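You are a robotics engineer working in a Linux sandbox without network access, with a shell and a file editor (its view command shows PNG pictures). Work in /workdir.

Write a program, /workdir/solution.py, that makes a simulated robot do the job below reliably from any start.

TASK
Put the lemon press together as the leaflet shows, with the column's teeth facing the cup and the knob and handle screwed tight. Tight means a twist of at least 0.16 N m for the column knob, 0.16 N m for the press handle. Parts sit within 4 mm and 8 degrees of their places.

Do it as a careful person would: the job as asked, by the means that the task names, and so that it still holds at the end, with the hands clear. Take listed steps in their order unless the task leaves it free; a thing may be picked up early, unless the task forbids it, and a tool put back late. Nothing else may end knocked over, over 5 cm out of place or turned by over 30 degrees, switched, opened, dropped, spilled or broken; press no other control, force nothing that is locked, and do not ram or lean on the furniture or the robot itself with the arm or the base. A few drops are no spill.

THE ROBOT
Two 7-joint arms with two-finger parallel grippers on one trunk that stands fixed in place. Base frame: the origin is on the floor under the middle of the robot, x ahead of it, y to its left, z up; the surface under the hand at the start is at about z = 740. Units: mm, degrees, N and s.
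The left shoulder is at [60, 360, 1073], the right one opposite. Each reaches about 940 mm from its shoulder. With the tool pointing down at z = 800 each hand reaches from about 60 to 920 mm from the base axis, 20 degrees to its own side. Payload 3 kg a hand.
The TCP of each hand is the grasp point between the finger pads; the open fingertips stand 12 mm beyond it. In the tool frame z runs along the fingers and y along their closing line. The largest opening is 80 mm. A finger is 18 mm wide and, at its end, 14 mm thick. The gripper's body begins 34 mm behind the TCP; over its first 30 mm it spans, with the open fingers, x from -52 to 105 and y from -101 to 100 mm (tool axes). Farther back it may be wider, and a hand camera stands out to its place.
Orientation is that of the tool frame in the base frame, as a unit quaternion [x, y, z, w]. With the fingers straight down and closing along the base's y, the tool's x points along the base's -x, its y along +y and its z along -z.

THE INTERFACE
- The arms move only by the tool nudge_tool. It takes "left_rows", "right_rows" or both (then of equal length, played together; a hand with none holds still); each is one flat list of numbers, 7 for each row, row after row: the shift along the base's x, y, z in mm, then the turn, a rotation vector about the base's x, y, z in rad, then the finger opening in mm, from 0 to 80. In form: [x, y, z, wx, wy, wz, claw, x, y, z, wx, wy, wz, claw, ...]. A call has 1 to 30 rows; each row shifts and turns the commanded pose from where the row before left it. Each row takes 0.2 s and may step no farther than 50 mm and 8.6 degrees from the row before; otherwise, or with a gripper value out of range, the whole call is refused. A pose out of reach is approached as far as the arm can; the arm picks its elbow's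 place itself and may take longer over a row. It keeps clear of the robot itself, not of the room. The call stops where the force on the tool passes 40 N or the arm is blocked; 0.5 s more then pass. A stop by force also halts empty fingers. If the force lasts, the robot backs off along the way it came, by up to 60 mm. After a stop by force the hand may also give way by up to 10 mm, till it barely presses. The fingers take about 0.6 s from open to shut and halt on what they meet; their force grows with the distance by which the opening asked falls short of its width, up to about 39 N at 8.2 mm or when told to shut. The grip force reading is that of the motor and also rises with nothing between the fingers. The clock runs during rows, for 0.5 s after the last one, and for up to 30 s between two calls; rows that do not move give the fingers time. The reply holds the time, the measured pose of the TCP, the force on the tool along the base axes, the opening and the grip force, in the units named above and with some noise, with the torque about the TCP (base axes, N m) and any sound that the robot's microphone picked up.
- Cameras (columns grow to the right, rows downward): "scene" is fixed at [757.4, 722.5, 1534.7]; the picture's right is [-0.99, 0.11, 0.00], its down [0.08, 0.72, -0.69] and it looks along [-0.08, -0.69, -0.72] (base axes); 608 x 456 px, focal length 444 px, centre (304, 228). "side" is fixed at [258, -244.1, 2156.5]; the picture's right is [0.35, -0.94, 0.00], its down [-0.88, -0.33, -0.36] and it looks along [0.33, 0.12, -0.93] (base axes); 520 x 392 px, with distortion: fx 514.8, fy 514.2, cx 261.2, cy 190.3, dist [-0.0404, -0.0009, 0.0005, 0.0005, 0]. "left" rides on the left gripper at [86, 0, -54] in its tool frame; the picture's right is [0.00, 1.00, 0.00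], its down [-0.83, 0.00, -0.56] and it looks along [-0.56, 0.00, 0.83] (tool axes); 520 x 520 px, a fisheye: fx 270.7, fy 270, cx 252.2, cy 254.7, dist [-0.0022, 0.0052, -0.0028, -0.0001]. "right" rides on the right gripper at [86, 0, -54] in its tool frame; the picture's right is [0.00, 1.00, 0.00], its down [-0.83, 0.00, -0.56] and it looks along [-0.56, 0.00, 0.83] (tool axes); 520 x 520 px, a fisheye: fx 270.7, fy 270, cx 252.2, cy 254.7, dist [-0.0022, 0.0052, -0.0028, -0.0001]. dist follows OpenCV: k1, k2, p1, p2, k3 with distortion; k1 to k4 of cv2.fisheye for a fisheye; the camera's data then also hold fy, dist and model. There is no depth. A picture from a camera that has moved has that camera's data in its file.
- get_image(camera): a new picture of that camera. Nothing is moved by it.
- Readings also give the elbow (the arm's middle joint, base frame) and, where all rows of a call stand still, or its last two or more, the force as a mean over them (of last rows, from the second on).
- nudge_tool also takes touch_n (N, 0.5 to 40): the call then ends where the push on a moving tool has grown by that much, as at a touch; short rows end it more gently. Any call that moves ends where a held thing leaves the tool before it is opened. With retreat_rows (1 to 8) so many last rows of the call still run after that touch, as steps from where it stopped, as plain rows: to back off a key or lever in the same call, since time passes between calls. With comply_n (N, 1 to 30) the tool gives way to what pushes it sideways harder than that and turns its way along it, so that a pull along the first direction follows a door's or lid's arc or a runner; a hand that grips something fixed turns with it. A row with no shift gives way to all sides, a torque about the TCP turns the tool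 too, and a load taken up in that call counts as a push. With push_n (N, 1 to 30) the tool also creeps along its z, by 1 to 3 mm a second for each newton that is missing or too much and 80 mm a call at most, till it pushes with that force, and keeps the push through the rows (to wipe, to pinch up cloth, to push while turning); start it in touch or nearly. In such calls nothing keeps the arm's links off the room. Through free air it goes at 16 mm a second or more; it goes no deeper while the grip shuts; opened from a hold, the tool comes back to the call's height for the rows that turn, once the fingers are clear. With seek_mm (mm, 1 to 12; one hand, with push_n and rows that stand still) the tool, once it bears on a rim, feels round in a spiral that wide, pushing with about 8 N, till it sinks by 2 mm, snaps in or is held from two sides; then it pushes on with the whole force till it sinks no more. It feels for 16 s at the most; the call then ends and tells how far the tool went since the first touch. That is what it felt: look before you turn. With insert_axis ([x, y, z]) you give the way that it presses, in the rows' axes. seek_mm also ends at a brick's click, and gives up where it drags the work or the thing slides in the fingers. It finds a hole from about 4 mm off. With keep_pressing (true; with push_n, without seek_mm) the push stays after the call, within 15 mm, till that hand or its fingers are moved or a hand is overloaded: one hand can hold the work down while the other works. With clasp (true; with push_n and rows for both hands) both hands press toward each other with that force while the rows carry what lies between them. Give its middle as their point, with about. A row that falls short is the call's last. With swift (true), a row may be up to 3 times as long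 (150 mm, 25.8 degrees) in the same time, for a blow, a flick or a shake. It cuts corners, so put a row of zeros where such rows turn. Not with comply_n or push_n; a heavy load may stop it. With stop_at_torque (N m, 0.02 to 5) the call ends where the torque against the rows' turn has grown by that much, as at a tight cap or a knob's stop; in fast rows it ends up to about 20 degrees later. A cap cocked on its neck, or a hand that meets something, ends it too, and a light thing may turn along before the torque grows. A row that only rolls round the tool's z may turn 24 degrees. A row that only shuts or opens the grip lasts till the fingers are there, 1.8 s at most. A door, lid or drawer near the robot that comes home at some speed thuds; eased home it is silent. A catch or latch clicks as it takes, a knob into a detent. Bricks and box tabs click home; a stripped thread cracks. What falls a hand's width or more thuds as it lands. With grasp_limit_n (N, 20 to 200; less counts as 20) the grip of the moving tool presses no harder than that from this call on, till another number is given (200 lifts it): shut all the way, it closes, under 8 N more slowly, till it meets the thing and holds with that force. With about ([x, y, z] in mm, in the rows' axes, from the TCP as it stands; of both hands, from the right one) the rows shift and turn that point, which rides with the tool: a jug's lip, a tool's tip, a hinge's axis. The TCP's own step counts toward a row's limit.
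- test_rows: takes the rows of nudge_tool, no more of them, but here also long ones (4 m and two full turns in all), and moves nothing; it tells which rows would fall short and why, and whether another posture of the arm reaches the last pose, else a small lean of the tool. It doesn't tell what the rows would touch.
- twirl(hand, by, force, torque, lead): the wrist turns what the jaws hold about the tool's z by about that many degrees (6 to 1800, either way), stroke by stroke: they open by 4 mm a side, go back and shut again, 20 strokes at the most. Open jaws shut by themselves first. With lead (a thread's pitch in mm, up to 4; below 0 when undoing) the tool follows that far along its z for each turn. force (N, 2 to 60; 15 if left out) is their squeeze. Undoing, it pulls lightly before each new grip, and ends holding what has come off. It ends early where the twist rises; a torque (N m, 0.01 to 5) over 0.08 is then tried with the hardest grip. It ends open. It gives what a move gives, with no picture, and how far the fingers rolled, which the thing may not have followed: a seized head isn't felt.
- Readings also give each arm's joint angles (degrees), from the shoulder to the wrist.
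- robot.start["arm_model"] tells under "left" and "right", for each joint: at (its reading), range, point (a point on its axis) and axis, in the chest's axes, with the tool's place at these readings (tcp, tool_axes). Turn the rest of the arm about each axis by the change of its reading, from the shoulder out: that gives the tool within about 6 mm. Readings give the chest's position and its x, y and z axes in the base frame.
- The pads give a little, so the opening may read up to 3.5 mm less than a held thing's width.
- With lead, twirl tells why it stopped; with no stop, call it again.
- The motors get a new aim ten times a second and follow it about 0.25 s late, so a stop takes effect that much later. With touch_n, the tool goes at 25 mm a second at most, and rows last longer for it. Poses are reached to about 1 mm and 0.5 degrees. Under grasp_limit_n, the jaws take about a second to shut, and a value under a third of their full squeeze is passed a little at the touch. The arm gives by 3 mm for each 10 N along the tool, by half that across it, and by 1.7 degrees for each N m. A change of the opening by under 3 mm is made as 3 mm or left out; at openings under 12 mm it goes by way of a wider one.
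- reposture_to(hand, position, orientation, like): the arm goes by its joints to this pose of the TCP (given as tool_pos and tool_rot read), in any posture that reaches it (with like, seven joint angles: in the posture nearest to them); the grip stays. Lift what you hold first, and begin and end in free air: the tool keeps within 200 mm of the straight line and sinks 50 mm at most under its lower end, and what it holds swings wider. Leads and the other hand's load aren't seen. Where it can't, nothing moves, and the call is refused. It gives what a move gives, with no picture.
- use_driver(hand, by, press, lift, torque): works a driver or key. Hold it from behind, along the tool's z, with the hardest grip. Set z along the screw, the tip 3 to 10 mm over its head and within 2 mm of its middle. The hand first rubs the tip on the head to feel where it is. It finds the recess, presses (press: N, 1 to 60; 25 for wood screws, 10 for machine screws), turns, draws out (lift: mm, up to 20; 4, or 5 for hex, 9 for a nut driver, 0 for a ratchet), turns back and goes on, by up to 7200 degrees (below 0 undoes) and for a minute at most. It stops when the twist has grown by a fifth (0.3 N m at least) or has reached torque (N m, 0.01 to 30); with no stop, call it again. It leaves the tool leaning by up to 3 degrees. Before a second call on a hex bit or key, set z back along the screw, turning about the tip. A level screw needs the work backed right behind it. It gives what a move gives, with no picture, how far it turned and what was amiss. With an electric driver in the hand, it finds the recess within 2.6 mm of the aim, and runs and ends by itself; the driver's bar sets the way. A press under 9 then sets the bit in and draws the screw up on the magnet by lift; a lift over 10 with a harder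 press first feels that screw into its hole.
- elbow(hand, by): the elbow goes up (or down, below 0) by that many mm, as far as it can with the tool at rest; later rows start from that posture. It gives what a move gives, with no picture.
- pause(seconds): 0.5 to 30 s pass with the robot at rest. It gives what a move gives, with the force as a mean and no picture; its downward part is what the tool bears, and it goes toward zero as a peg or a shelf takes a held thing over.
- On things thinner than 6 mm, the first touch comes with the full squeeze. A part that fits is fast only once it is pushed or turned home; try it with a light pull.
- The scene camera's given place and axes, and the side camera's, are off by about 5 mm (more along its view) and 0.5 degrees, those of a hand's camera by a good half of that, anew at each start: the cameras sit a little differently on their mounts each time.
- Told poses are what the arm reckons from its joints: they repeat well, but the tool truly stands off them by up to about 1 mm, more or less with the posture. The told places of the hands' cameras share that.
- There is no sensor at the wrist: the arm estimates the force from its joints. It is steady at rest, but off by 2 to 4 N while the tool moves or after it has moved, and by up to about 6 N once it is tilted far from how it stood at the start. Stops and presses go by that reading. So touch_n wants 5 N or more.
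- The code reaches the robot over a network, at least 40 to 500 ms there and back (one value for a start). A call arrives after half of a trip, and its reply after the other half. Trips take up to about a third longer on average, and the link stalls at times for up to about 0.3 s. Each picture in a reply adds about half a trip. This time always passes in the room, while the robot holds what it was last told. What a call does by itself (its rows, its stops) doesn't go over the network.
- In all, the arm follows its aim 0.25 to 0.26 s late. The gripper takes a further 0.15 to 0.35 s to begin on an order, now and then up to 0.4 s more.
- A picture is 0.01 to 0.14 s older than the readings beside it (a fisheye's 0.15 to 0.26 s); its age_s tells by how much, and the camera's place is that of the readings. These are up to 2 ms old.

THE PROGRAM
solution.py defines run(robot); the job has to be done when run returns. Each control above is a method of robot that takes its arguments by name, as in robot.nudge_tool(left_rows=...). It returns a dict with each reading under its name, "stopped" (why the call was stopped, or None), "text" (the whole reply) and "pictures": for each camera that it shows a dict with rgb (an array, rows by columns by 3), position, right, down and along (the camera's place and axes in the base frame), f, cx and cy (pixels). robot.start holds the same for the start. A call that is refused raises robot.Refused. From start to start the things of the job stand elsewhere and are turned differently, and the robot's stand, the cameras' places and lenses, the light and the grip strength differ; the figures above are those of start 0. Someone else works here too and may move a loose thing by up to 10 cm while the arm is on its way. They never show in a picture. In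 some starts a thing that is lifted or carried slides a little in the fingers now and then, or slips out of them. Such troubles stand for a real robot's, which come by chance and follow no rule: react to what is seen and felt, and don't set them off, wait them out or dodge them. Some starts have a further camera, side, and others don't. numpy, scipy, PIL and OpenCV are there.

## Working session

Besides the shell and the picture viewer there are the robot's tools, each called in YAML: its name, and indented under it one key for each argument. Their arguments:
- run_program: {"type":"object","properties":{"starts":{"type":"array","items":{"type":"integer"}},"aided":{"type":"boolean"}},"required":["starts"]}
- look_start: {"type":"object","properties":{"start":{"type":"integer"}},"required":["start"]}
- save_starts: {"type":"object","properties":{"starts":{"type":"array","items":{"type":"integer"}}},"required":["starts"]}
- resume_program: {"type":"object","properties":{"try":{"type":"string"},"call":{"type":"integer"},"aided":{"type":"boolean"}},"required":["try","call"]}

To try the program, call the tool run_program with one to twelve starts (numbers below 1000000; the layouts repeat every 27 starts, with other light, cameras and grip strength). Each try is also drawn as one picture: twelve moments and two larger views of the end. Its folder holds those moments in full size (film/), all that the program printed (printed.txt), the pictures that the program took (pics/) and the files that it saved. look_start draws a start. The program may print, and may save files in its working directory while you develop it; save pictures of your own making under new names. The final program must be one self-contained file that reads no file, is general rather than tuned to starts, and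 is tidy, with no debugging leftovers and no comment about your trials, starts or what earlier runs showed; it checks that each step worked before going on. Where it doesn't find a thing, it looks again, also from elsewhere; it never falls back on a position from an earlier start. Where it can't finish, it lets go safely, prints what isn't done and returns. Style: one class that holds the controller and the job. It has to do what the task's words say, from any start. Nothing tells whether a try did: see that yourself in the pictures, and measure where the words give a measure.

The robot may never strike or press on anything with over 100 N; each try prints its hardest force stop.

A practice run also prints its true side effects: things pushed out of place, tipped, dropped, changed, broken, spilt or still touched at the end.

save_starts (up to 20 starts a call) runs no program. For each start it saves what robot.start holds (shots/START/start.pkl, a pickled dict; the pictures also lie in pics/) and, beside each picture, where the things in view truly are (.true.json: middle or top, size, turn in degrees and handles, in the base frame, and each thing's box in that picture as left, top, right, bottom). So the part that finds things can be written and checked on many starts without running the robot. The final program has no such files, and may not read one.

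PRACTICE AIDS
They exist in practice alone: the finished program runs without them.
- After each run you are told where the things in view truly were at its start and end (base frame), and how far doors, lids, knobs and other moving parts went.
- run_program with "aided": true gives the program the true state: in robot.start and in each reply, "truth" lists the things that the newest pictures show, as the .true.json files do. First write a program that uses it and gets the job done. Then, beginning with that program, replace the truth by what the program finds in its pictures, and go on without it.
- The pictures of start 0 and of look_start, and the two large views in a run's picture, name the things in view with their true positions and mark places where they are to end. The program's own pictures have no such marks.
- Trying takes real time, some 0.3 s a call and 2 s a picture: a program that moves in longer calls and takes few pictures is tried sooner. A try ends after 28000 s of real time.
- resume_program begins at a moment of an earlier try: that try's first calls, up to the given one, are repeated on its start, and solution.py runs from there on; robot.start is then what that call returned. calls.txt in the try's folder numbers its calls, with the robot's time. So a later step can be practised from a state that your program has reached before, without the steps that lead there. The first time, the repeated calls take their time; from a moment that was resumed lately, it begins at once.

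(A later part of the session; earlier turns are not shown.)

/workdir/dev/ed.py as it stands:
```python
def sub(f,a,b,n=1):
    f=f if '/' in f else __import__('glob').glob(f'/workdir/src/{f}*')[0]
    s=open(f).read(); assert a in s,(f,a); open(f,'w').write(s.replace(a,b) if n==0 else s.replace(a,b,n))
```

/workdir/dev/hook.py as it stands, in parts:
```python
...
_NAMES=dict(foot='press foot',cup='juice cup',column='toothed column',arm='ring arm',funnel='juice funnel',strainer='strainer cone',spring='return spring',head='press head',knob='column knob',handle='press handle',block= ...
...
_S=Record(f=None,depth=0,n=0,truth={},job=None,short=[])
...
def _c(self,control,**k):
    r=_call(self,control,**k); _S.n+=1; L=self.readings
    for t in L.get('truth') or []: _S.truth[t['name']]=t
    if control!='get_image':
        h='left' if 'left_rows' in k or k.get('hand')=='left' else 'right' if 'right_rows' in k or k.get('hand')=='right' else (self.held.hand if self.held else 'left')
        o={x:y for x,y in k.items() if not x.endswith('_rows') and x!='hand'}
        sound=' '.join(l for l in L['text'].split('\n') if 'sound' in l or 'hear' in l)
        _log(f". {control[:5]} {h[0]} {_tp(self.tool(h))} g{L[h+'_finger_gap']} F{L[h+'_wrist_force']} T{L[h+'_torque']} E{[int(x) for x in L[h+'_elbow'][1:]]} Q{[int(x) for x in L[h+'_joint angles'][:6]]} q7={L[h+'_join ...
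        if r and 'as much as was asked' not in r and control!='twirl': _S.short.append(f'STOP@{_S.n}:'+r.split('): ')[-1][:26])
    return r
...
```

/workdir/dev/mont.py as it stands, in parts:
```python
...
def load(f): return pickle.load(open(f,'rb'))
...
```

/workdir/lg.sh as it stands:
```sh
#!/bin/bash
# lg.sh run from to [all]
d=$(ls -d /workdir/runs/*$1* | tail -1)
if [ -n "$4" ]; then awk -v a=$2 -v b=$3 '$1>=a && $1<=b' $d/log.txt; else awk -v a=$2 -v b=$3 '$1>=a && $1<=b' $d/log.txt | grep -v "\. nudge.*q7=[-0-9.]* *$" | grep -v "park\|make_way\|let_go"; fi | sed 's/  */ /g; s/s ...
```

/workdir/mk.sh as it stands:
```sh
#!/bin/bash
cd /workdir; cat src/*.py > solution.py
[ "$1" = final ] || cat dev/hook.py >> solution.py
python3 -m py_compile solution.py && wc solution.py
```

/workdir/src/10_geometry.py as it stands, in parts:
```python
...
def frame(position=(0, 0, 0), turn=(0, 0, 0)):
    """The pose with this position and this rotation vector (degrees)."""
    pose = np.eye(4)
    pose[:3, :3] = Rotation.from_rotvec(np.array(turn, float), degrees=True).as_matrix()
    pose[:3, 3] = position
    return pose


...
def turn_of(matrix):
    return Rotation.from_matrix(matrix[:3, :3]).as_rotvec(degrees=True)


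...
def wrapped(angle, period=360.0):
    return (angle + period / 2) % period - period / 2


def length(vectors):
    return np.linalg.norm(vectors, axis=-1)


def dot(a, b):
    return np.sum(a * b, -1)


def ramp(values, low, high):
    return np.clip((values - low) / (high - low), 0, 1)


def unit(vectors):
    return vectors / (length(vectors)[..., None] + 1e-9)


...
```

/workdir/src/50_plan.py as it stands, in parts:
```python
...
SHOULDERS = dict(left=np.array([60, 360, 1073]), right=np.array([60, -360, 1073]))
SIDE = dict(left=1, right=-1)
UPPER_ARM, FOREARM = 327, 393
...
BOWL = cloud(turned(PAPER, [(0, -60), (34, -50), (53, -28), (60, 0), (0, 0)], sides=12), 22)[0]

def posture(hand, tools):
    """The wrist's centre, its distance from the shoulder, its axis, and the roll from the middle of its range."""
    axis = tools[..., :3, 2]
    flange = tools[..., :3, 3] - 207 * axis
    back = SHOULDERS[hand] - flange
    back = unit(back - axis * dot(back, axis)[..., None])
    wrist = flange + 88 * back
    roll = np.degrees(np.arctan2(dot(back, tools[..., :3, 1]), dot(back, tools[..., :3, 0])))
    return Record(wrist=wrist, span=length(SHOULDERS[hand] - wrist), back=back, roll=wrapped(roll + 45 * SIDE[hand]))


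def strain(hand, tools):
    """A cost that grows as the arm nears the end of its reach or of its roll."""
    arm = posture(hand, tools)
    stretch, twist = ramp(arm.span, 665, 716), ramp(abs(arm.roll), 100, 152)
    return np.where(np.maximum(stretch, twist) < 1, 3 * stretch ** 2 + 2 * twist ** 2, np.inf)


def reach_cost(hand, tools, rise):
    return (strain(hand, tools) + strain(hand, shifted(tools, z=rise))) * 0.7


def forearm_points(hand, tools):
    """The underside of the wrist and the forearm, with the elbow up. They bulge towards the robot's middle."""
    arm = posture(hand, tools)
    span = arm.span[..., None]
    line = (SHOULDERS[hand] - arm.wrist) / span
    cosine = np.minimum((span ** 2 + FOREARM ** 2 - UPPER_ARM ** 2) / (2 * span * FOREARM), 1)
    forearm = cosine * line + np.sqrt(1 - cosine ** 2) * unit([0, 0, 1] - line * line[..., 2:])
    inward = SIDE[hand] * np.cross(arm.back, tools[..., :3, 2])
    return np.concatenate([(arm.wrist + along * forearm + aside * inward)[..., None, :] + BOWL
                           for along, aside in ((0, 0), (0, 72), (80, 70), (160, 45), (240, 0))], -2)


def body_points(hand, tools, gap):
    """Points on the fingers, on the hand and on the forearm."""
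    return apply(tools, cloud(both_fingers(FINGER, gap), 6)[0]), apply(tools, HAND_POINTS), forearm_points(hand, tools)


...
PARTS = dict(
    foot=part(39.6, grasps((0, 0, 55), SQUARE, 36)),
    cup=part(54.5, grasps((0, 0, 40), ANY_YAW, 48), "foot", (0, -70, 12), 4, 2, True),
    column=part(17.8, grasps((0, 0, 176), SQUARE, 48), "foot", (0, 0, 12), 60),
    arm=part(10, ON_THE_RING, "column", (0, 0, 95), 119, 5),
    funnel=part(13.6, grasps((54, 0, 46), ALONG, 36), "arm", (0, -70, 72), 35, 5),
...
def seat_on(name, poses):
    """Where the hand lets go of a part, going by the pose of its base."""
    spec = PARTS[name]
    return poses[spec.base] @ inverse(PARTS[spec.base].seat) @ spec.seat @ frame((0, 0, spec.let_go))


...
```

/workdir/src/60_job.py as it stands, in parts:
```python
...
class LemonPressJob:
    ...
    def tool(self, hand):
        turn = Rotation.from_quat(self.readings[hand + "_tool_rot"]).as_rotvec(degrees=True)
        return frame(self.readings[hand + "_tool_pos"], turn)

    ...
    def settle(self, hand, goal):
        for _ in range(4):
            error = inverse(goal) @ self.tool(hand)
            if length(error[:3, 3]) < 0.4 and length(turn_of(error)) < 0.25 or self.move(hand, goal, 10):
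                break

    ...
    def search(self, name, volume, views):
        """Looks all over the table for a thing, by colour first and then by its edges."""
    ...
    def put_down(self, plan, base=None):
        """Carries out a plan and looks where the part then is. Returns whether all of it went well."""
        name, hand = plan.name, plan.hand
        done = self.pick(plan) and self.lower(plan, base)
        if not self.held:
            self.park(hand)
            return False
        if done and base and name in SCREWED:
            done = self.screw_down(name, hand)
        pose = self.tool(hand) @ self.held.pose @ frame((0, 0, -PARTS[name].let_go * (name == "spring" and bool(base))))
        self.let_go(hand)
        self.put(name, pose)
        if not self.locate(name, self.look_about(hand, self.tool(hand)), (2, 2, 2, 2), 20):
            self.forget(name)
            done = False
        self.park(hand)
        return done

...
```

```bash
cd /workdir && sed -i 's|grep -v "park|grep -v "reposture\\\|repos \\\|park|; s|cut -c1-${W:-200}|sed "s/ E\\[[^]]*\\] Q\\[[^]]*\\]//" \| cut -c1-${W:-200}|' lg.sh && n=$(grep -n "add_part spring" runs/020_start27/log.txt | head -1 | awk '{print $2}'); ./lg.sh 020_start27 $n 450 | grep -v "feasible\|> p\|> lower\|hindr"
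```

```text
 233 412.9 < put_down = True 
 233 412.9 in_place strainer = True 
 233 412.9 < add_part = True 
 233 412.9 > add_part spring
 237 418.8 fit m0.72 s0.78 d[-0.1 0.2 0. ] r[ 0. -0.2 0. ]
 237 418.8 locate spring [v237] [4 0.30 0.30 3] 20 = True (755.9,392.8,740.0 y0.0 t0.2) ERR(-0.2,-1.2,1.4 y-61) truetilt 0 z740.0
 242 427.1 . nudge l (755.3,392.8,772.9 y30.2 t12.1) g57.0 F[-1.0, 2.2, 0.4] T[-0.35, -0.2, 0.1] q7=36.6 {'touch_n': 8} 
 249 435.5 fit m0.68 s0.70 d[-0.6 0.2 0.2] r[ 0.2 -2.3 -0. ]
 249 435.5 fit m0.66 s0.68 d[-1.3 0. 0. ] r[ 0.2 2.2 -0.1]
 249 435.5 locate_held [v249] = True inhand [ 5.1 -0. 31.8] world(757.9,394.5,762.4 y-0.0 t2.4) ERR(1.2,0.2,0.2 y-61) truetilt 0 z763.0
 249 435.5 < pick = True 
 257 451.0 fit m0.61 s0.70 d[-0.2 0. 0.2] r[ 0.2 -0. 0. ]
 257 451.0 fit m0.62 s0.69 d[-0.2 0. 0.3] r[ 0.3 -0. 0.2]
 257 451.0 locate_held [v252 v254 v257] = True inhand [ 4.9 -0.1 32.1] world(700.1,-67.1,968.2 y-29.3 t0.6) ERR(1.3,-1.0,2.5 y-60) truetilt 3 z967.0
 257 451.0 fit m0.63 s0.42 d[ 0.5 0. -0.2] r[ 0.2 0. -0.7]
 257 451.0 locate column [v252 v254 v257] [1.50 0.80 0.70 1.20] = True (698.9,-66.8,751.6 y-59.9 t0.2) ERR(-1.0,-1.2,-0.4 y0) truetilt 1 z752.0
 262 461.9 . nudge l (699.0,-66.4,920.9 y-0.2 t9.7) g35.2 F[-1.9, 2.0, -0.6] T[-0.29, -0.31, 0.1] q7=50.2 {'touch_n': 7} 
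 262 461.9 < lower = True 
 269 470.7 fit m0.77 s0.63 d[ 0.3 -0.1 4.3] r[ 0.8 -0. 0. ]
 269 470.7 locate spring [v267 v269] [2 2 2 2] 20 = True (699.8,-66.4,862.7 y-30.2 t0.9) ERR(-0.3,-0.6,2.0 y-59) truetilt 2 z862.0
 271 475.7 < put_down = True 
 271 475.7 in_place spring = True 
 271 475.7 < add_part = True 
 271 475.7 > add_part head
 275 481.9 fit m0.74 s0.71 d[-0.6 -1.2 0.4] r[-0. -0.1 -0.2]
 275 481.9 locate head [v275] [4 0.30 0.30 3] 20 = True (681.3,-276.2,740.5 y161.2 t0.1) ERR(0.5,1.2,0.5 y0) truetilt 0 z740.0
 277 486.8 . nudge r (691.4,-247.6,777.3 y71.2 t0.1) g40.2 F[-0.6, 0.2, 0.8] T[-0.08, 0.04, -0.01] q7=-63.5 {'touch_n': 8} 
 284 495.5 fit m0.67 s0.55 d[ 0.1 -0.2 -0.5] r[-0.1 -0.7 0.1]
 284 495.5 fit m0.68 s0.55 d[ 0.1 -0.2 -0.6] r[ 0. -0.8 0.1]
 284 495.5 locate_held [v284] = True inhand [29.2 0.1 36.9] world(681.3,-275.8,762.7 y161.1 t0.9) ERR(0.4,1.3,0.4 y0) truetilt 0 z762.0
 284 495.5 < pick = True 
 291 508.5 fit m0.66 s0.55 d[-0.2 0.1 0.1] r[ 0.1 1. -0.2]
 291 508.5 fit m0.64 s0.55 d[-0. -0. -0.] r[-0.5 -0.2 -0.5]
 291 508.5 locate_held [v287 v289 v291] = True inhand [29.6 0.1 36.5] world(699.4,-67.7,969.1 y-59.3 t0.9) ERR(-1.0,0.4,0.4 y-0) truetilt 1 z967.0
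 291 508.5 fit m0.71 s0.29 d[-0.8 0.5 -0.5] r[ 0.2 -0.2 0.1]
 291 508.5 locate column [v287 v289 v291] [1.50 0.80 0.70 1.20] = True (698.9,-65.9,751.1 y-59.7 t0.3) ERR(-0.5,-0.1,-1.0 y0) truetilt 1 z752.0
 296 519.2 . nudge r (673.6,-81.1,935.0 y-149.9 t0.9) g17.7 F[-1.2, -1.0, -3.3] T[-0.11, 0.1, 0.08] q7=-179.6 {'touch_n': 7} STOP row 18 (right hand): TOUCH
 296 519.2 < lower = True 
 302 527.0 fit m0.77 s0.53 d[ 0. -0.6 0. ] r[ 1. 0.8 -0. ]
 302 527.0 locate head [v300 v302] [2 2 2 2] 20 = True (699.2,-66.3,899.0 y-59.8 t2.2) ERR(-0.8,0.7,1.1 y0) truetilt 2 z894.0
 304 534.9 < put_down = True 
 304 534.9 in_place head = True 
 304 534.9 < add_part = True 
 304 534.9 > add_part knob
 308 541.6 fit m0.95 s1.00 d[ 0.7 -0.6 0.1] r[-0. -0. -0.]
 308 541.6 locate knob [v308] [4 0.30 0.30 3] 20 = True (788.7,51.3,740.2 y-0.0 t0.0) ERR(0.7,-0.7,0.2 y-87) truetilt 0 z740.0
 313 550.0 . nudge l (788.6,51.5,756.6 y-0.1 t0.1) g51.3 F[-1.0, 2.6, 0.3] T[-0.41, -0.18, 0.12] q7=24.4 {'touch_n': 8} 
 320 558.9 fit m0.85 s0.70 d[-0. 0. -0.5] r[-0. 0.3 0. ]
 320 558.9 fit m0.85 s0.69 d[ 0.1 -0. -0.6] r[-0. 0.9 0. ]
 320 558.9 locate_held [v320] = True inhand [ 0.4 -0. 15.3] world(788.4,52.1,762.7 y-0.0 t0.2) ERR(0.4,-0.9,0.6 y-87) truetilt 0 z762.0
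 320 558.9 < pick = True 
 327 569.7 fit m0.88 s0.69 d[ 0. -0. -0.] r[-0. 0.7 0. ]
 327 569.7 fit m0.88 s0.69 d[ 0.1 -0. -0.1] r[-0. 1. 0.]
 327 569.7 locate_held [v323 v325 v327] = True inhand [ 0.6 -0. 15.3] world(698.1,-66.1,968.0 y-14.9 t0.5) ERR(0.1,-1.2,0.9 y-87) truetilt 1 z967.0
 327 569.7 fit m0.59 s0.24 d[0.3 0.1 1. ] r[ 0.2 0.3 -0.2]
 327 569.7 locate column [v323 v325 v327] [1.50 0.80 0.70 1.20] = True (699.1,-66.1,752.1 y-59.9 t0.6) ERR(-1.4,-1.0,0.0 y0) truetilt 1 z752.0
 332 577.5 . nudge l (699.0,-67.7,965.6 y-14.3 t1.0) g29.2 F[0.0, 2.9, 1.3] T[-0.33, -0.13, 0.01] q7=22.6 {'touch_n': 7} STOP row 5 (left hand): TOUCH
 332 577.5 < lower = True 
 332 577.5 > screw_down knob left
 333 633.9 . twirl l (698.2,-67.5,963.2 y165.6 t1.2) g45.3 F[-0.4, 2.8, 0.1] T[-0.41, -0.3, 0.07] q7=-150.0 {'by': 900, 'force': 20, 'torque': 0.22, 'lead': 1.25} TXT clock: 633.9
 334 700.1 . twirl l (697.7,-66.8,961.4 y165.5 t0.9) g45.3 F[-0.3, 2.0, -0.5] T[-0.04, -0.12, -0.06] q7=-150.5 {'by': 900, 'force': 20, 'torque': 0.22, 'lead': 1.25} TXT clock: 700.1
 335 738.3 . twirl l (698.6,-67.3,959.6 y-129.7 t1.0) g45.8 F[-0.6, 2.2, -1.1] T[-0.35, -0.26, 0.05] q7=-89.2 {'by': 900, 'force': 20, 'torque': 0.22, 'lead': 1.25} STOP the twist at the wrist rose to
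 338 747.9 . pause l (698.4,-66.8,959.6 y-169.6 t0.5) g28.5 F[-3.9, 3.9, -1.2] T[-0.22, -0.03, 0.28] q7=-127.0 {'seconds': 1.5} 
 338 747.9 twist left = -0.28 
 340 751.7 . pause l (698.4,-66.7,959.6 y-169.6 t1.0) g38.4 F[0.1, 0.7, -0.8] T[-0.09, -0.08, 0.13] q7=-126.8 {'seconds': 1.5} 
 340 751.7 twist left = -0.13 
 344 763.1 . pause l (698.5,-67.3,959.3 y-169.4 t0.9) g28.5 F[-3.2, 5.3, 0.5] T[-0.13, -0.18, 0.31] q7=-127.1 {'seconds': 1.5} 
 344 763.1 twist left = -0.31 
 346 767.3 . pause l (698.3,-67.2,959.3 y-169.4 t0.9) g38.4 F[-0.1, 1.3, -0.8] T[-0.21, -0.19, 0.1] q7=-126.9 {'seconds': 1.5} 
 346 767.3 twist left = -0.10 
 346 767.3 < screw_down = True 
 352 774.7 fit m0.75 s1.00 d[-0.2 -0.2 -0.8] r[-0.7 -0.7 -0. ]
 352 774.7 locate knob [v350 v352] [2 2 2 2] 20 = True (699.2,-67.1,943.2 y-169.7 t0.4) ERR(-0.9,-1.1,1.1 y119) truetilt 0 z942.0
 354 780.6 < put_down = True 
 354 780.6 in_place knob = True 
 354 780.6 < add_part = True 
 354 780.6 > add_part handle
 354 780.6 > set_aside handle
 358 788.0 fit m0.69 s0.80 d[-0.1 -0.4 -0.1] r[ 0.1 -0.1 0. ]
 358 788.0 locate handle [v358] [4 0.30 0.30 3] 20 = True (887.8,63.1,776.2 y-115.2 t0.1) ERR(-1.2,-0.8,0.2 y-0) truetilt 0 z776.0
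 363 796.4 . nudge l (887.5,63.8,876.2 y-25.1 t48.4) g47.6 F[-0.2, 2.3, 2.8] T[-0.33, 0.01, 0.13] q7=-6.5 {'touch_n': 8} 
 370 805.4 fit m0.77 s0.77 d[-0.2 0. 0.8] r[-0. -0.7 0.1]
 370 805.4 fit m0.77 s0.77 d[-0.2 0. 0.9] r[ 0. -0.6 0.1]
 370 805.4 locate_held [v370] = True inhand [73.3 0.1 68.7] world(889.6,62.4,798.1 y-115.2 t0.8) ERR(-0.0,-1.2,-0.1 y-0) truetilt 0 z798.0
 370 805.4 < pick = True 
 373 810.8 fit m0.75 s0.77 d[-0.1 -0.1 0.1] r[-0.1 0.2 0.1]
 373 810.8 fit m0.75 s0.78 d[-0.1 -0.1 0.1] r[-0.1 0.2 0.2]
 373 810.8 locate_held [v373] = True inhand [73.4 0.3 68.6] world(629.8,75.9,755.2 y-120.3 t0.4) ERR(-0.2,-0.5,0.1 y-0) truetilt 1 z755.0
 378 817.5 . nudge l (629.9,75.2,848.6 y-29.6 t46.9) g24.8 F[-0.6, 2.9, 1.3] T[-0.17, -0.15, 0.11] q7=-9.7 {'touch_n': 7} 
 382 821.3 fit m0.75 s0.77 d[-0. -0. -0.] r[-0. 0. 0.]
 382 821.3 fit m0.75 s0.77 d[-0. -0. -0.] r[-0. 0. 0.]
 382 821.3 locate_held [v382] = True inhand [73.4 0.3 68.5] world(630.3,74.9,755.3 y-120.0 t0.1) ERR(-0.5,-1.1,0.2 y-0) truetilt 1 z755.0
 387 827.5 . nudge l (630.3,75.5,849.8 y-29.6 t46.9) g24.8 F[-1.0, 4.0, 0.2] T[-0.33, -0.33, -0.03] q7=-13.4 {'touch_n': 7} 
 390 830.0 fit m0.75 s0.77 d[-0. -0. 0.] r[ 0. 0. -0.]
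 390 830.0 fit m0.75 s0.77 d[-0. -0. 0.] r[-0. 0. -0.]
 390 830.0 locate_held [v390] = True inhand [73.4 0.3 68.5] world(629.9,75.0,754.5 y-119.9 t0.7) ERR(-0.4,-0.2,0.4 y0) truetilt 1 z754.0
 395 836.8 . nudge l (629.9,73.4,842.8 y-29.6 t46.9) g24.8 F[1.3, 4.3, -0.5] T[-0.43, -0.14, -0.08] q7=-6.4 {'touch_n': 7} 
 395 836.8 < lower = True 
 401 843.8 fit m0.75 s0.88 d[-0.1 0.1 -2.3] r[ 1. 0.3 -0. ]
 401 843.8 locate handle [v399 v401] [2 2 2 2] 20 = True (629.4,72.9,740.1 y-120.1 t0.3) ERR(0.2,-0.9,0.1 y-0) truetilt 0 z740.0
 403 849.1 < put_down = True 
 403 849.1 < set_aside = True 
 403 849.1 < add_part = False 
 403 849.1 > add_part handle
 407 855.0 fit m0.78 s0.80 d[-0.3 -0.6 0.1] r[-0.1 -0. -0. ]
 407 855.0 locate handle [v407] [4 0.30 0.30 3] 20 = True (629.0,73.4,740.2 y-120.1 t0.2) ERR(-0.0,-0.4,0.2 y-0) truetilt 0 z740.0
 412 863.5 . nudge r (629.2,73.0,840.5 y75.0 t0.2) g46.7 F[-0.3, 0.2, 1.8] T[-0.1, 0.02, 0.01] q7=-32.0 {'touch_n': 8} 
 419 872.4 fit m0.83 s0.71 d[0.3 0. 0.1] r[-0.1 -0.6 0. ]
 419 872.4 fit m0.83 s0.70 d[0.4 0. 0. ] r[-0.1 -0.6 0. ]
 419 872.4 locate_held [v419] = True inhand [ -1.4 -0.4 100.2] world(629.3,74.1,762.4 y-120.1 t0.4) ERR(0.2,0.7,0.3 y-0) truetilt 0 z762.0
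 419 872.4 < pick = True 
 427 884.7 fit m0.80 s0.70 d[ 0.1 0. -0. ] r[ 0. -0.1 0. ]
 427 884.7 fit m0.80 s0.70 d[ 0.1 0. -0.1] r[ 0. -0.1 0. ]
 427 884.7 locate_held [v422 v424 v427] = True inhand [ -1.5 -0.4 100.1] world(718.9,-103.6,961.6 y-135.0 t2.5) ERR(0.2,-0.4,0.3 y-0) truetilt 2 z961.0
 427 884.7 fit m0.78 s0.60 d[ 0.5 1. -0.2] r[-0.5 -0.2 -0.9]
 427 884.7 locate head [v422 v424 v427] [1.50 0.80 0.70 1.20] = True (700.4,-66.2,898.9 y-60.8 t1.7) ERR(0.0,0.4,0.9 y0) truetilt 2 z895.0
 432 892.6 . nudge r (717.2,-105.8,1039.2 y59.3 t1.3) g25.1 F[-1.3, 0.5, 3.0] T[0.01, -0.07, 0.07] q7=-36.2 {'touch_n': 7} 
 432 892.6 < lower = True 
 432 892.6 > screw_down handle right
 433 957.0 . twirl r (717.1,-104.1,1037.2 y58.4 t0.6) g39.1 F[0.6, 0.4, 1.0] T[-0.17, 0.07, 0.05] q7=-33.7 {'by': 900, 'force': 20, 'torque': 0.22, 'lead': 1.25} TXT clock: 957.0
 434 1008.6 . twirl r (717.0,-104.1,1036.6 y106.0 t1.1) g39.1 F[-0.8, 0.3, 1.2] T[-0.12, -0.12, 0.0] q7=-78.9 {'by': 900, 'force': 20, 'torque': 0.22, 'lead': 1.25} STOP the twist at the wrist rose to
 437 1017.7 . pause r (716.8,-104.3,1036.8 y66.7 t1.1) g24.8 F[-0.6, -0.2, 0.3] T[-0.07, 0.06, 0.42] q7=-41.6 {'seconds': 1.5} 
 437 1017.7 twist right = -0.42 
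 439 1021.3 . pause r (716.8,-104.3,1036.8 y65.8 t1.1) g35.0 F[-0.5, 0.2, 0.5] T[-0.09, 0.0, 0.02] q7=-40.7 {'seconds': 1.5} 
 439 1021.3 twist right = -0.02 
 439 1021.3 < screw_down = True 
 445 1028.3 fit m0.79 s0.77 d[ 0.6 0.9 -3. ] r[ 0.1 -0.1 0. ]
 445 1028.3 locate handle [v443 v445] [2 2 2 2] 20 = True (719.3,-102.5,933.7 y-129.1 t1.8) ERR(0.1,0.2,0.4 y7) truetilt 2 z933.0
 447 1032.6 < put_down = True 
 447 1032.6 in_place handle = True 
 447 1032.6 < add_part = True 
```

View /workdir/runs/020_start27/film.png

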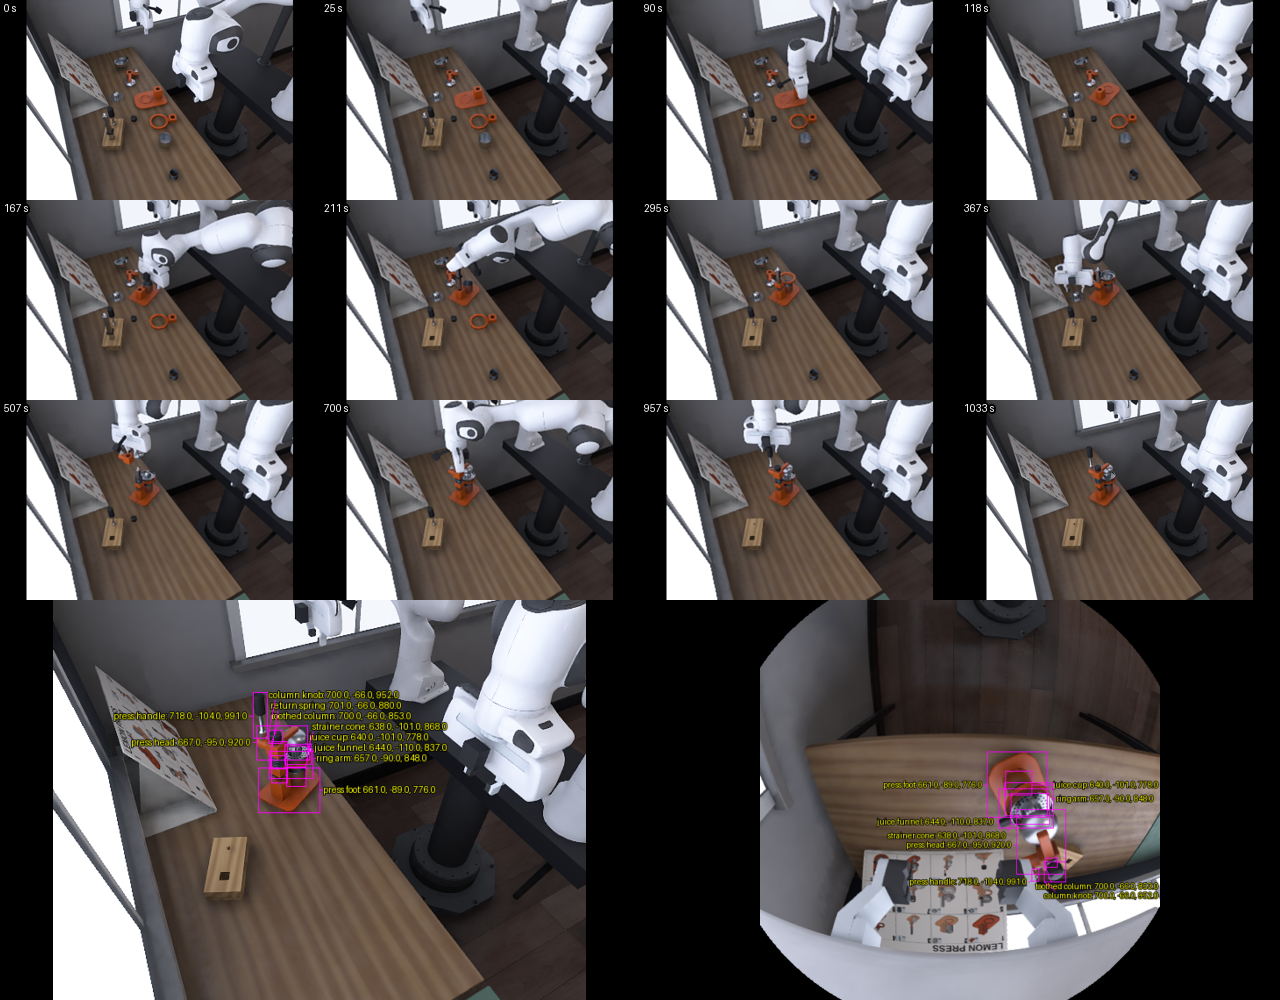

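```bash
cd /workdir && for s in 28 30; do grep -h "twirl\|twist \|locate knob.*2 2 2\|locate handle.*2 2 2" runs/020_start$s/log.txt | sed 's/  */ /g; s/{.by.*25}//; s/ E\[[^]]*\] Q\[[^]]*\]//' | cut -c1-170; done; ./lg.sh 020_start31 262 280 | grep -v "feasible"; awk '$1>=374 && $1<=379' runs/020_start27/log.txt | sed 's/  */ /g' | cut -c1-200; python3 - <<'EOF'
import re,glob
for f in sorted(glob.glob('runs/020*/log.txt')):
    R={'l':[],'r':[]}
    for l in open(f):
        m=re.search(r'^ *(\d+).*\. \w+ ([lr]) (\(.*?\)).*E\[(-?\d+), (-?\d+)\] (Q\[.*?\] q7=\S+)',l)
        if m: R[m[2]].append((int(m[4]),int(m[5]),m[1],m[3],m[6]))
    print(f)
    for h in R:
        print('  ',h,'ymin',min(R[h])); print('    ymax',max(R[h])); print('    zmin',min(R[h],key=lambda r:r[1]))
EOF
```

```text
 363 493.0 locate knob [v360 v363] [2 2 2 2] 20 = True (631.2,-75.4,740.6 y-0.1 t0.1) ERR(0.2,-0.4,0.6 y101) truetilt 0 z740.0
 391 581.1 . twirl l (698.9,89.2,963.8 y134.7 t0.7) g45.3 F[0.3, 1.8, 0.6] T[-0.18, 0.04, 0.12] q7=-184.9  TXT clock: 581.1
 392 642.1 . twirl l (698.9,89.1,962.6 y134.2 t0.3) g45.1 F[1.3, 0.3, 1.7] T[0.03, 0.19, -0.01] q7=-187.2  TXT clock: 642.1
 393 678.0 . twirl l (699.8,88.3,961.7 y-172.2 t0.4) g45.3 F[0.7, 1.0, 0.7] T[-0.03, -0.01, 0.17] q7=-137.1  STOP the twist at the wrist rose to the torque asked for TXT 
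 396 687.1 twist left = -0.25 
 398 690.4 twist left = -0.06 
 402 700.7 twist left = -0.27 
 404 704.0 twist left = -0.05 
 410 710.0 locate knob [v408 v410] [2 2 2 2] 20 = True (701.0,88.8,943.3 y-152.2 t0.3) ERR(-0.0,0.8,1.2 y-65) truetilt 0 z942.0
 461 753.8 locate handle [v459 v461] [2 2 2 2] 20 = True (704.9,324.5,740.0 y-89.8 t0.2) ERR(-0.3,-0.4,-0.1 y0) truetilt 0 z740.0
 494 845.0 . twirl l (675.5,55.8,1036.2 y119.2 t2.6) g39.2 F[1.9, 0.4, 1.1] T[-0.03, 0.22, 0.18] q7=-199.0  TXT clock: 845.0
 495 890.5 . twirl l (676.0,55.3,1034.8 y-177.8 t2.2) g39.2 F[1.0, 1.3, 0.7] T[-0.02, 0.08, 0.06] q7=-141.3  STOP the twist at the wrist rose to the torque asked for TXT 
 498 898.8 twist left = -0.44 
 500 902.5 twist left = -0.20 
 506 908.1 locate handle [v504 v506] [2 2 2 2] 20 = True (678.4,53.5,934.0 y82.4 t1.9) ERR(-0.5,0.5,0.7 y-157) truetilt 2 z933.0
 361 660.2 . twirl r (613.4,20.1,963.3 y-18.9 t0.3) g45.4 F[2.2, 1.4, 0.0] T[-0.12, 0.0, 0.12] q7=53.0  TXT clock: 660.2
 362 725.7 . twirl r (613.1,20.3,960.8 y-18.9 t1.2) g45.4 F[-0.1, 0.8, 0.1] T[-0.06, 0.14, 0.2] q7=54.7  TXT clock: 725.7
 363 764.3 . twirl r (613.0,21.4,960.2 y35.7 t1.1) g45.4 F[0.0, -0.7, 0.4] T[0.04, -0.05, -0.04] q7=3.4  STOP the twist at the wrist rose to the torque asked for TXT cloc
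 366 773.2 twist right = -0.61 
 368 776.9 twist right = -0.05 
 374 784.0 locate knob [v372 v374] [2 2 2 2] 20 = True (611.8,20.5,943.0 y-139.1 t0.8) ERR(-0.0,-0.4,0.8 y-167) truetilt 0 z942.0
 406 895.7 . twirl l (608.8,62.7,1037.1 y-127.0 t0.6) g39.0 F[-0.2, -0.1, -0.6] T[-0.16, -0.08, -0.01] q7=-94.4  TXT clock: 895.7
 407 945.6 . twirl l (608.5,62.6,1036.2 y-69.1 t0.6) g39.0 F[0.3, 0.6, 0.0] T[-0.14, -0.06, 0.02] q7=-37.6  STOP the twist at the wrist rose to the torque asked for TXT c
 410 954.6 twist left = -0.34 
 412 958.3 twist left = 0.10 
 418 966.0 locate handle [v416 v418] [2 2 2 2] 20 = True (607.1,62.6,933.9 y-79.0 t1.5) ERR(0.5,0.1,0.6 y18) truetilt 2 z933.0
 266 449.6 . nudge l (699.0,20.8,920.7 y-25.3 t12.3) g34.8 F[-0.2, -0.5, -0.3] T[0.03, 0.05, 0.01] q7=7.7 {'touch_n': 7} 
 266 449.6 < lower = True 
 273 458.0 fit m0.63 s0.50 d[ 1. 2.1 -0.3] r[-0.8 -0.2 0. ]
 273 458.0 locate spring [v271 v273] [2 2 2 2] 20 = True (701.4,22.5,856.8 y-25.4 t0.7) ERR(1.3,-1.3,-3.8 y-85) truetilt 2 z862.0
 275 462.2 < put_down = True 
 275 462.2 in_place spring = False 
 275 462.2 < add_part = False 
 275 462.2 > add_part spring
 275 462.2 hindrances spring dict = None 
 374 812.5 . nudge l (629.8,75.1,851.9 y-30.0 t47.2) g24.8 F[-0.8, 1.8, 1.2] T[-0.11, -0.1, 0.15] E[273, 1279] Q[17, 36, 9, 130, 0, -33] q7=-7.5 
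 375 813.7 . nudge l (629.9,75.3,850.0 y-29.6 t46.9) g24.8 F[-0.6, 1.3, 0.0] T[-0.18, -0.36, 0.13] E[273, 1279] Q[17, 36, 9, 129, 0, -32] q7=-7.1 
 376 815.0 . nudge l (629.9,75.4,849.9 y-29.6 t46.9) g24.8 F[-0.1, 2.7, 1.7] T[-0.13, -0.03, 0.04] E[276, 1278] Q[15, 36, 11, 129, 1, -32] q7=-9.7 
 377 816.2 . nudge l (629.9,75.3,849.9 y-29.6 t46.9) g24.8 F[0.0, 2.9, 1.7] T[-0.14, -0.01, 0.03] E[276, 1278] Q[15, 36, 11, 129, 1, -32] q7=-9.7 
 378 817.5 . nudge l (629.9,75.2,848.6 y-29.6 t46.9) g24.8 F[-0.6, 2.9, 1.3] T[-0.17, -0.15, 0.11] E[277, 1277] Q[15, 36, 11, 129, 1, -32] q7=-9.7 {'touch_n': 7} 
 379 818.8 . nudge l (629.9,75.2,848.6 y-29.6 t46.9) g24.8 F[-0.5, 2.7, 1.1] T[-0.17, -0.15, 0.12] E[277, 1277] Q[15, 36, 11, 129, 1, -32] q7=-9.7 
runs/020_start27/log.txt
   l ymin (171, 1136, '353', '(703.0,-107.5,1016.7 y-169.9 t1.0)', 'Q[29, 65, 24, 25, -21, 90] q7=-130.1')
    ymax (379, 1372, '6', '(640.1,470.2,1040.4 y-0.2 t0.3)', 'Q[-4, 9, -6, 111, 1, 59] q7=-11.8')
    zmin (237, 1070, '315', '(788.7,51.0,755.5 y0.2 t0.3)', 'Q[21, 75, 4, 42, -5, 62] q7=24.7')
   r ymin (-369, 1387, '161', '(646.9,-414.6,1085.2 y26.4 t12.0)', 'Q[9, 1, -16, 117, 8, 51] q7=-38.3')
    ymax (-180, 1240, '50', '(674.5,-22.3,850.8 y30.3 t2.5)', 'Q[46, 45, -21, 86, 18, 53] q7=-11.7')
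    zmin (-301, 1150, '206', '(815.3,-141.8,764.8 y59.9 t23.7)', 'Q[8, 61, 8, 73, 21, 31] q7=-65.3')
runs/020_start28/log.txt
   l ymin (253, 1158, '375', '(630.6,-74.8,756.7 y-60.2 t0.2)', 'Q[11, 62, 34, 79, -40, 51] q7=-2.8')
    ymax (460, 1236, '73', '(715.9,434.0,780.4 y0.0 t0.5)', 'Q[-26, 46, 22, 99, -24, 39] q7=8.3')
    zmin (301, 1128, '32', '(815.8,89.6,795.3 y4.3 t11.9)', 'Q[3, 67, 27, 61, -39, 48] q7=42.5')
   r ymin (-367, 1399, '365', '(500.0,-240.4,1085.0 y0.0 t0.2)', 'Q[18, -16, -3, 134, 0, 62] q7=16.0')
    ymax (-174, 1240, '246', '(624.9,171.4,919.6 y16.3 t14.5)', 'Q[39, 44, 6, 78, -17, 46] q7=38.4')
    zmin (-285, 1234, '223', '(721.3,-202.7,764.6 y-15.0 t11.9)', 'Q[16, 45, -2, 102, -9, 21] q7=38.2')
runs/020_start30/log.txt
   l ymin (202, 1202, '170', '(719.8,-48.2,982.6 y24.4 t1.3)', 'Q[31, 52, 0, 51, 0, 77] q7=56.0')
    ymax (412, 1270, '95', '(656.3,523.1,779.7 y30.3 t0.2)', 'Q[-9, 38, -5, 110, 6, 31] q7=10.5')
    zmin (289, 1098, '277', '(827.1,180.4,773.0 y-59.8 t0.1)', 'Q[12, 70, 2, 48, -2, 60] q7=-46.0')
   r ymin (-361, 1380, '16', '(639.4,-360.8,1084.7 y-0.3 t0.2)', 'Q[-2, 5, 2, 110, 0, 65] q7=0.4')
    ymax (-162, 1085, '223', '(705.4,89.3,900.2 y98.8 t10.5)', 'Q[34, 73, 9, 25, -18, 87] q7=-59.1')
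    zmin (-162, 1085, '223', '(705.4,89.3,900.2 y98.8 t10.5)', 'Q[34, 73, 9, 25, -18, 87] q7=-59.1')
runs/020_start31/log.txt
   l ymin (231, 1195, '106', '(750.7,13.5,1079.5 y-99.2 t0.1)', 'Q[21, 53, 15, 35, -12, 91] q7=-69.5')
    ymax (395, 1252, '60', '(700.2,472.7,780.2 y15.1 t0.2)', 'Q[-6, 42, -4, 102, 4, 35] q7=2.0')
    zmin (278, 1048, '210', '(883.1,115.2,764.8 y-30.0 t23.8)', 'Q[12, 80, 7, 41, -1, 36] q7=-17.1')
   r ymin (-362, 1399, '2', '(499.8,-240.4,1084.9 y0.0 t0.2)', 'Q[14, -16, 0, 134, 0, 61] q7=15.0')
    ymax (-276, 1335, '21', '(660.5,-59.7,1084.5 y0.3 t0.2)', 'Q[25, 21, 1, 87, 0, 71] q7=26.6')
    zmin (-285, 1292, '191', '(622.4,-17.7,857.9 y81.5 t12.7)', 'Q[11, 33, 19, 110, -3, 28] q7=-51.5')
```

```bash
cd /workdir && python3 - <<'EOF'
import pickle,numpy as np
st=pickle.load(open('shots/0/start.pkl','rb'))
for h in ('left','right'):
    m=st['arm_model'][h]
    print(h,{k:v for k,v in m.items() if k!='joints'} if isinstance(m,dict) else '')
    for j in m['joints']: print('  ',j)
EOF
grep -h "gf\|grip" runs/020_start27/printed.txt | head -2; for s in 0 1 3 4 14; do python3 -c "
import pickle;st=pickle.load(open('shots/$s/start.pkl','rb'));print($s,st['left_joint angles'],st['right_joint angles'],st['left_tool_pos'],st['right_tool_pos'])"; done
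```

```text
left {'at': [5.09, 2.4, -0.21, 121.64, -0.03, 55.93, 4.88], 'range': [[-164.0, 164.0], [-99.0, 99.0], [-164.0, 164.0], [6.0, 174.0], [-164.0, 164.0], [-33.0, 179.0], [-209.0, 119.0]], 'point': [[60.0, 360.0, 0.0], [60.0, 360.0, 0.0], [73.2, 358.8, 315.7], [155.3, 351.8, 312.3], [518.4, 320.8, 165.7], [518.4, 320.8, 165.7], [606.1, 313.4, 58.7]], 'axis': [[0.0, 0.0, -1.0], [0.0888, 0.9961, 0.0], [-0.0418, 0.0037, -0.9991], [0.0851, 0.9964, 0.0002], [-0.8256, 0.0704, 0.5598], [0.0854, 0.9963, 0.0006], [-0.0005, -0.0006, 1.0]], 'slides': [False, False, False, False, False, False, False], 'tcp': [606.2, 313.4, -41.3], 'tool_axes': [[-1.0, 0.0003, -0.0005], [0.0003, 1.0, 0.0006], [0.0005, 0.0006, -1.0]]}
0 [5.1, 2.4, -0.2, 121.6, 0.0, 55.9, 4.9] [7.1, 5.9, 4.8, 113.2, -0.6, 60.9, 12.2] [606.0, 313.4, 1031.7] [626.1, -242.1, 1057.2]
1 [5.4, 7.0, 0.8, 118.8, -0.1, 54.4, 6.3] [13.8, -14.0, 8.2, 135.1, 2.3, 58.7, 20.5] [624.3, 298.6, 1011.9] [488.7, -183.7, 1063.5]
3 [7.2, 2.1, 4.2, 119.7, -0.1, 58.3, 11.6] [8.5, 10.0, 4.7, 113.9, -0.9, 56.1, 13.6] [600.9, 251.0, 1046.9] [633.6, -227.1, 1017.2]
4 [4.8, 4.9, 4.1, 123.1, -0.4, 52.0, 9.2] [22.9, -2.6, 5.3, 126.9, 0.3, 55.7, 28.1] [604.2, 275.3, 1002.9] [517.7, -113.5, 1037.0]
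14 [3.3, -0.7, 2.2, 125.5, 0.0, 55.2, 5.5] [10.7, 10.6, 4.5, 106.6, -0.9, 62.8, 15.6] [586.7, 308.8, 1031.6] [646.0, -204.2, 1059.8]Traceback (most recent call last):
  File "<stdin>", line 6, in <module>
KeyError: 'joints'
```

```bash
cd /workdir && grep -n "= False" -B6 runs/020_start30/log.txt | grep -v "feasible\|park\|make_way" | sed 's/  */ /g; s/ E\[[^]]*\] Q\[[^]]*\]//' | cut -c1-190 | head -20; grep -h "locate_held" runs/020_*/log.txt | sed 's/  */ /g' | awk '{print}' | cut -c1-170 | sed 's/locate_held//; s/world([^)]* t/t/' | awk 'NR%2==0' | head -50
```

```text
93- 56 119.1 > put_down <cup left cost 0.0 goal(681.0,32.5,752.7 y-35.3 t0.2) hold(0.0,0.0,40.0 y-135.0 t0.0)> foot
94- 56 119.1 > pick <cup left cost 0.0 goal(681.0,32.5,752.7 y-35.3 t0.2) hold(0.0,0.0,40.0 y-135.0 t0.0)>
95- 57 124.7 . nudge l (657.7,460.2,1084.5 y-135.2 t0.1) g77.1 F[1.3, 0.0, 0.3] T[-0.27, 0.02, -0.03] q7=-146.1 
96- 58 127.1 . nudge l (658.7,459.2,834.6 y-134.6 t0.4) g77.1 F[0.4, 0.5, 0.7] T[-0.2, 0.04, -0.05] q7=-148.7 
97- 59 127.1 fit m0.16 s0.79 d[-1.8 2.8 0. ] r[-0. -0. -0.]
98: 59 127.1 locate cup [v59] [4 0.30 0.30 3] 20 = False (658.6,459.4,739.9 y0.0 t0.0) ERR(2.6,-63.6,-0.1 y-134) truetilt 0 z740.0
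99: 59 127.1 < pick = False 
101- 60 129.6 . nudge l (658.3,459.6,1030.8 y-134.6 t0.4) g77.1 F[-0.7, 0.6, 0.6] T[-0.24, -0.14, -0.08] q7=-145.4 
102- 61 134.0 . repos l (500.2,360.2,1085.5 y0.0 t0.2) g77.1 F[1.4, -0.2, 0.2] T[-0.16, 0.13, -0.05] q7=0.0 {'position': [500.0, 360.0, 1085.0], 'orientation': [0, 1, 0, 0], 'like': [6.8, -6
104: 61 134.0 < put_down = False 
105: 61 134.0 < add_part = False 
 43 101.2  [v43] = True inhand [-3.1 0.1 62.7] t0.5) ERR(-0.2,-0.2,2.4 y-0) truetilt 1 z744.0
 77 155.8  [v72 v74 v77] = True inhand [ 0.4 -0.4 39. ] t0.7) ERR(0.0,-0.5,0.7 y-121) truetilt 1 z771.0
 111 209.2  [v106 v108 v111] = True inhand [ 1.298e+02 -1.000e-01 1.195e+02] t0.4) ERR(-0.1,-1.1,-0.5 y-0) truetilt 0 z828.0
 143 264.1  [v138 v141 v143] = True inhand [69.9 41.6 14.2] t0.3) ERR(-0.9,-0.3,1.0 y-1) truetilt 1 z968.0
 183 331.6  [v178 v180 v183] = True inhand [-43.8 -0.5 55.5] t1.6) ERR(0.4,0.3,1.4 y0) truetilt 2 z861.0
 220 391.6  [v215 v217 v220] = True inhand [10.6 -0. 20.5] t2.0) ERR(0.1,-0.3,2.3 y-99) truetilt 2 z874.0
 257 451.0  [v252 v254 v257] = True inhand [ 4.9 -0.1 32.1] t0.6) ERR(1.3,-1.0,2.5 y-60) truetilt 3 z967.0
 291 508.5  [v287 v289 v291] = True inhand [29.6 0.1 36.5] t0.9) ERR(-1.0,0.4,0.4 y-0) truetilt 1 z967.0
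 327 569.7  [v323 v325 v327] = True inhand [ 0.6 -0. 15.3] t0.5) ERR(0.1,-1.2,0.9 y-87) truetilt 1 z967.0
 373 810.8  [v373] = True inhand [73.4 0.3 68.6] t0.4) ERR(-0.2,-0.5,0.1 y-0) truetilt 1 z755.0
 390 830.0  [v390] = True inhand [73.4 0.3 68.5] t0.7) ERR(-0.4,-0.2,0.4 y0) truetilt 1 z754.0
 427 884.7  [v422 v424 v427] = True inhand [ -1.5 -0.4 100.1] t2.5) ERR(0.2,-0.4,0.3 y-0) truetilt 2 z961.0
 43 90.3  [v43] = True inhand [-2.5 -0.3 61.8] t5.1) ERR(0.1,0.7,1.1 y0) truetilt 5 z738.0
 80 136.2  [v80] = True inhand [-0.2 0.1 39.7] t0.1) ERR(-0.1,0.7,0.0 y-132) truetilt 0 z762.0
 117 181.4  [v117] = True inhand [3.74e+01 1.00e-01 1.72e+02] t0.2) ERR(0.1,0.7,0.4 y-1) truetilt 0 z791.0
 155 231.8  [v155] = True inhand [-70.8 -40. 12.6] t0.3) ERR(0.4,-0.2,0.8 y0) truetilt 1 z761.0
 193 283.5  [v193] = True inhand [-43. 0.3 55.8] t0.1) ERR(-0.1,-0.1,-0.6 y0) truetilt 0 z762.0
 227 330.4  [v227] = True inhand [ 5.5 0. 22.1] t0.3) ERR(0.2,-0.0,1.4 y55) truetilt 0 z762.0
 260 374.7  [v260] = True inhand [ 0.5 -0.2 32.7] t0.1) ERR(0.8,0.9,2.1 y-22) truetilt 0 z762.0
 298 427.2  [v298] = True inhand [-30.4 0.2 36.6] t0.6) ERR(0.5,0.4,-0.2 y1) truetilt 0 z762.0
 349 477.2  [v349] = True inhand [-0.1 -0. 15.4] t0.3) ERR(0.6,0.1,0.4 y101) truetilt 0 z762.0
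 377 513.0  [v377] = True inhand [-0.6 0. 15.8] t0.5) ERR(0.3,0.3,0.6 y101) truetilt 0 z762.0
 447 738.7  [v447] = True inhand [20.2 0.9 97.6] t0.5) ERR(0.1,1.1,0.6 y0) truetilt 0 z798.0
 479 775.8  [v479] = True inhand [-1.4 -0.2 99.8] t0.7) ERR(-0.3,0.5,0.1 y0) truetilt 0 z762.0
 39 90.3  [v39] = True inhand [-2. -0.4 54.4] t2.3) ERR(1.0,-0.0,3.9 y-1) truetilt 2 z755.0
 97 187.5  [v97] = True inhand [ 0.3 0.1 38.8] t0.1) ERR(-0.1,0.1,0.9 y-134) truetilt 0 z762.0
 131 239.2  [v131] = True inhand [ -0.2 -0.3 176.4] t0.2) ERR(0.3,0.4,-0.3 y-0) truetilt 0 z791.0
 168 296.8  [v168] = True inhand [65.8 60. 15.2] t1.1) ERR(0.9,-0.4,-0.2 y-1) truetilt 0 z761.0
 206 359.5  [v206] = True inhand [43.6 -0.3 55.8] t0.5) ERR(0.6,-0.2,-0.2 y0) truetilt 0 z762.0
 243 420.0  [v243] = True inhand [ 5.2 -0.1 22.6] t0.1) ERR(0.1,0.6,2.0 y138) truetilt 0 z761.0
 281 478.6  [v281] = True inhand [-0.2 -0. 33.3] t0.9) ERR(0.7,-0.0,1.4 y72) truetilt 0 z762.0
 318 535.7  [v318] = True inhand [29.4 -0.1 36.1] t0.4) ERR(0.3,0.0,0.2 y-0) truetilt 0 z762.0
 348 586.2  [v348] = True inhand [-0. -0. 15.7] t0.2) ERR(0.1,0.5,0.5 y-5) truetilt 0 z762.0
 391 810.4  [v391] = True inhand [ -0.5 -0. 100.4] t0.4) ERR(-0.4,-0.1,-0.1 y0) truetilt 0 z798.0
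 33 83.4  [v33] = True inhand [-0.8 0.2 55.4] t0.3) ERR(0.7,-1.8,1.4 y-1) truetilt 1 z760.0
 65 132.1  [v65] = True inhand [-0.8 -0. 39.6] t0.1) ERR(0.1,-0.5,0.7 y-77) truetilt 0 z762.0
 102 187.1  [v102] = True inhand [ -0.3 -0.5 175.4] t0.1) ERR(0.8,-1.0,1.2 y-0) truetilt 0 z790.0
 140 245.5  [v140] = True inhand [ 69.1 -40.9 14.9] t1.2) ERR(1.0,-0.7,-0.8 y1) truetilt 1 z761.0
 179 312.1  [v179] = True inhand [-43. -0.4 56.9] t0.3) ERR(-0.3,0.6,-0.5 y0) truetilt 0 z762.0
 216 370.3  [v216] = True inhand [10.2 -0. 21.1] t0.4) ERR(-0.1,-1.3,1.2 y36) truetilt 0 z762.0
 253 425.8  [v253] = True inhand [ 7.2 0.1 32.4] t0.5) ERR(1.0,-1.2,1.1 y-80) truetilt 0 z762.0
```

```bash
cd /workdir && python3 - <<'EOF'
import sys; sys.path.insert(0,'dev')
from ed import *
s=open('src/50_plan.py').read()
a=s.index('def posture('); b=s.index('def reach_cost(')
s=s[:a]+'''def posture(hand, tools):
    """The arm with its elbow up: the wrist's centre, its span from the shoulder, its bend, and its roll off centre."""
    axis = tools[..., :3, 2]
    flange = tools[..., :3, 3] - 207 * axis
    back = SHOULDERS[hand] - flange
    back = unit(back - axis * dot(back, axis)[..., None])
    wrist = flange + 88 * back
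    span, line = length(SHOULDERS[hand] - wrist), unit(SHOULDERS[hand] - wrist)
    cosine = np.minimum((span ** 2 + FOREARM ** 2 - UPPER_ARM ** 2) / (2 * span * FOREARM), 1)[..., None]
    forearm = cosine * line + np.sqrt(1 - cosine ** 2) * unit([0, 0, 1] - line * line[..., 2:])
    bend = np.degrees(np.arctan2(dot(forearm, back), -dot(forearm, axis)))
    roll = np.degrees(np.arctan2(dot(back, tools[..., :3, 1]), dot(back, tools[..., :3, 0])))
    return Record(wrist=wrist, span=span, forearm=forearm, inward=SIDE[hand] * np.cross(back, axis), bend=bend,
                  roll=wrapped(roll + 45 * SIDE[hand]))


def strain(hand, tools):
    """A cost that grows as the arm nears the end of its reach, of its wrist's bend or of its roll."""
    arm = posture(hand, tools)
    shares = np.array([ramp(arm.span, 665, 716), ramp(arm.bend, 20, -12), ramp(abs(arm.roll), 100, 152)])
    return np.where(shares.max(0) < 1, np.tensordot([3, 2, 2], shares ** 2, 1), np.inf)


'''+s[b:]
a=s.index('    span = arm.span[..., None]'); b=s.index('def body_points')
s=s[:a]+'''    return np.concatenate([(arm.wrist + along * arm.forearm + aside * arm.inward)[..., None, :] + BOWL
                           for along, aside in ((0, 0), (0, 72), (80, 70), (160, 45), (240, 0))], -2)


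'''+s[b:]
open('src/50_plan.py','w').write(s)
sub('60','''        pose = self.tool(hand) @ self.held.pose @ frame((0, 0, -PARTS[name].let_go * (name == "spring" and bool(base))))
''','''        pose = self.tool(hand) @ self.held.pose
        if done and base:
            pose = seat_on(name, self.poses) @ frame((0, 0, -PARTS[name].let_go))
''')
sub('60','(2, 2, 2, 2), 20)','(1.5, 1.5, 2, 2), 16)')
sub('60','''            if length(error[:3, 3]) < 0.4 and length(turn_of(error)) < 0.25 or''','''            if length(error[:3, 3]) < 0.6 and length(turn_of(error)) < 0.5 or''')
sub('dev/hook.py',"g{L[h+'_finger_gap']}","g{L[h+'_finger_gap']}/{L[h+'_grip_force']:.0f}")
sub('dev/hook.py',"""    if control!='get_image':""","""    if r and 'left the tool' in r and self.held:
        h=self.held.hand; self.robot.pause(seconds=3); T=self.robot.get_image(camera='scene').get('truth') or []; _S.n+=2; t=[t for t in T if t['name']==_NAMES[self.held.name]]
        p=self.tool(h)@self.held.pose; _S.short.append(f"DROP {self.held.name} at {p[:3,3].round()} -> "+(f"{t[0]['centre']} tilt {t[0]['tilt']}" if t else '?')); r0=r
    if control!='get_image':""")
sub('dev/hook.py',"if r and 'as much as was asked' not in r and","if r and 'as much as was asked' not in r and 'left the tool' not in r and")
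EOF
./mk.sh
```

```text
 1237  7274 62742 solution.py
```

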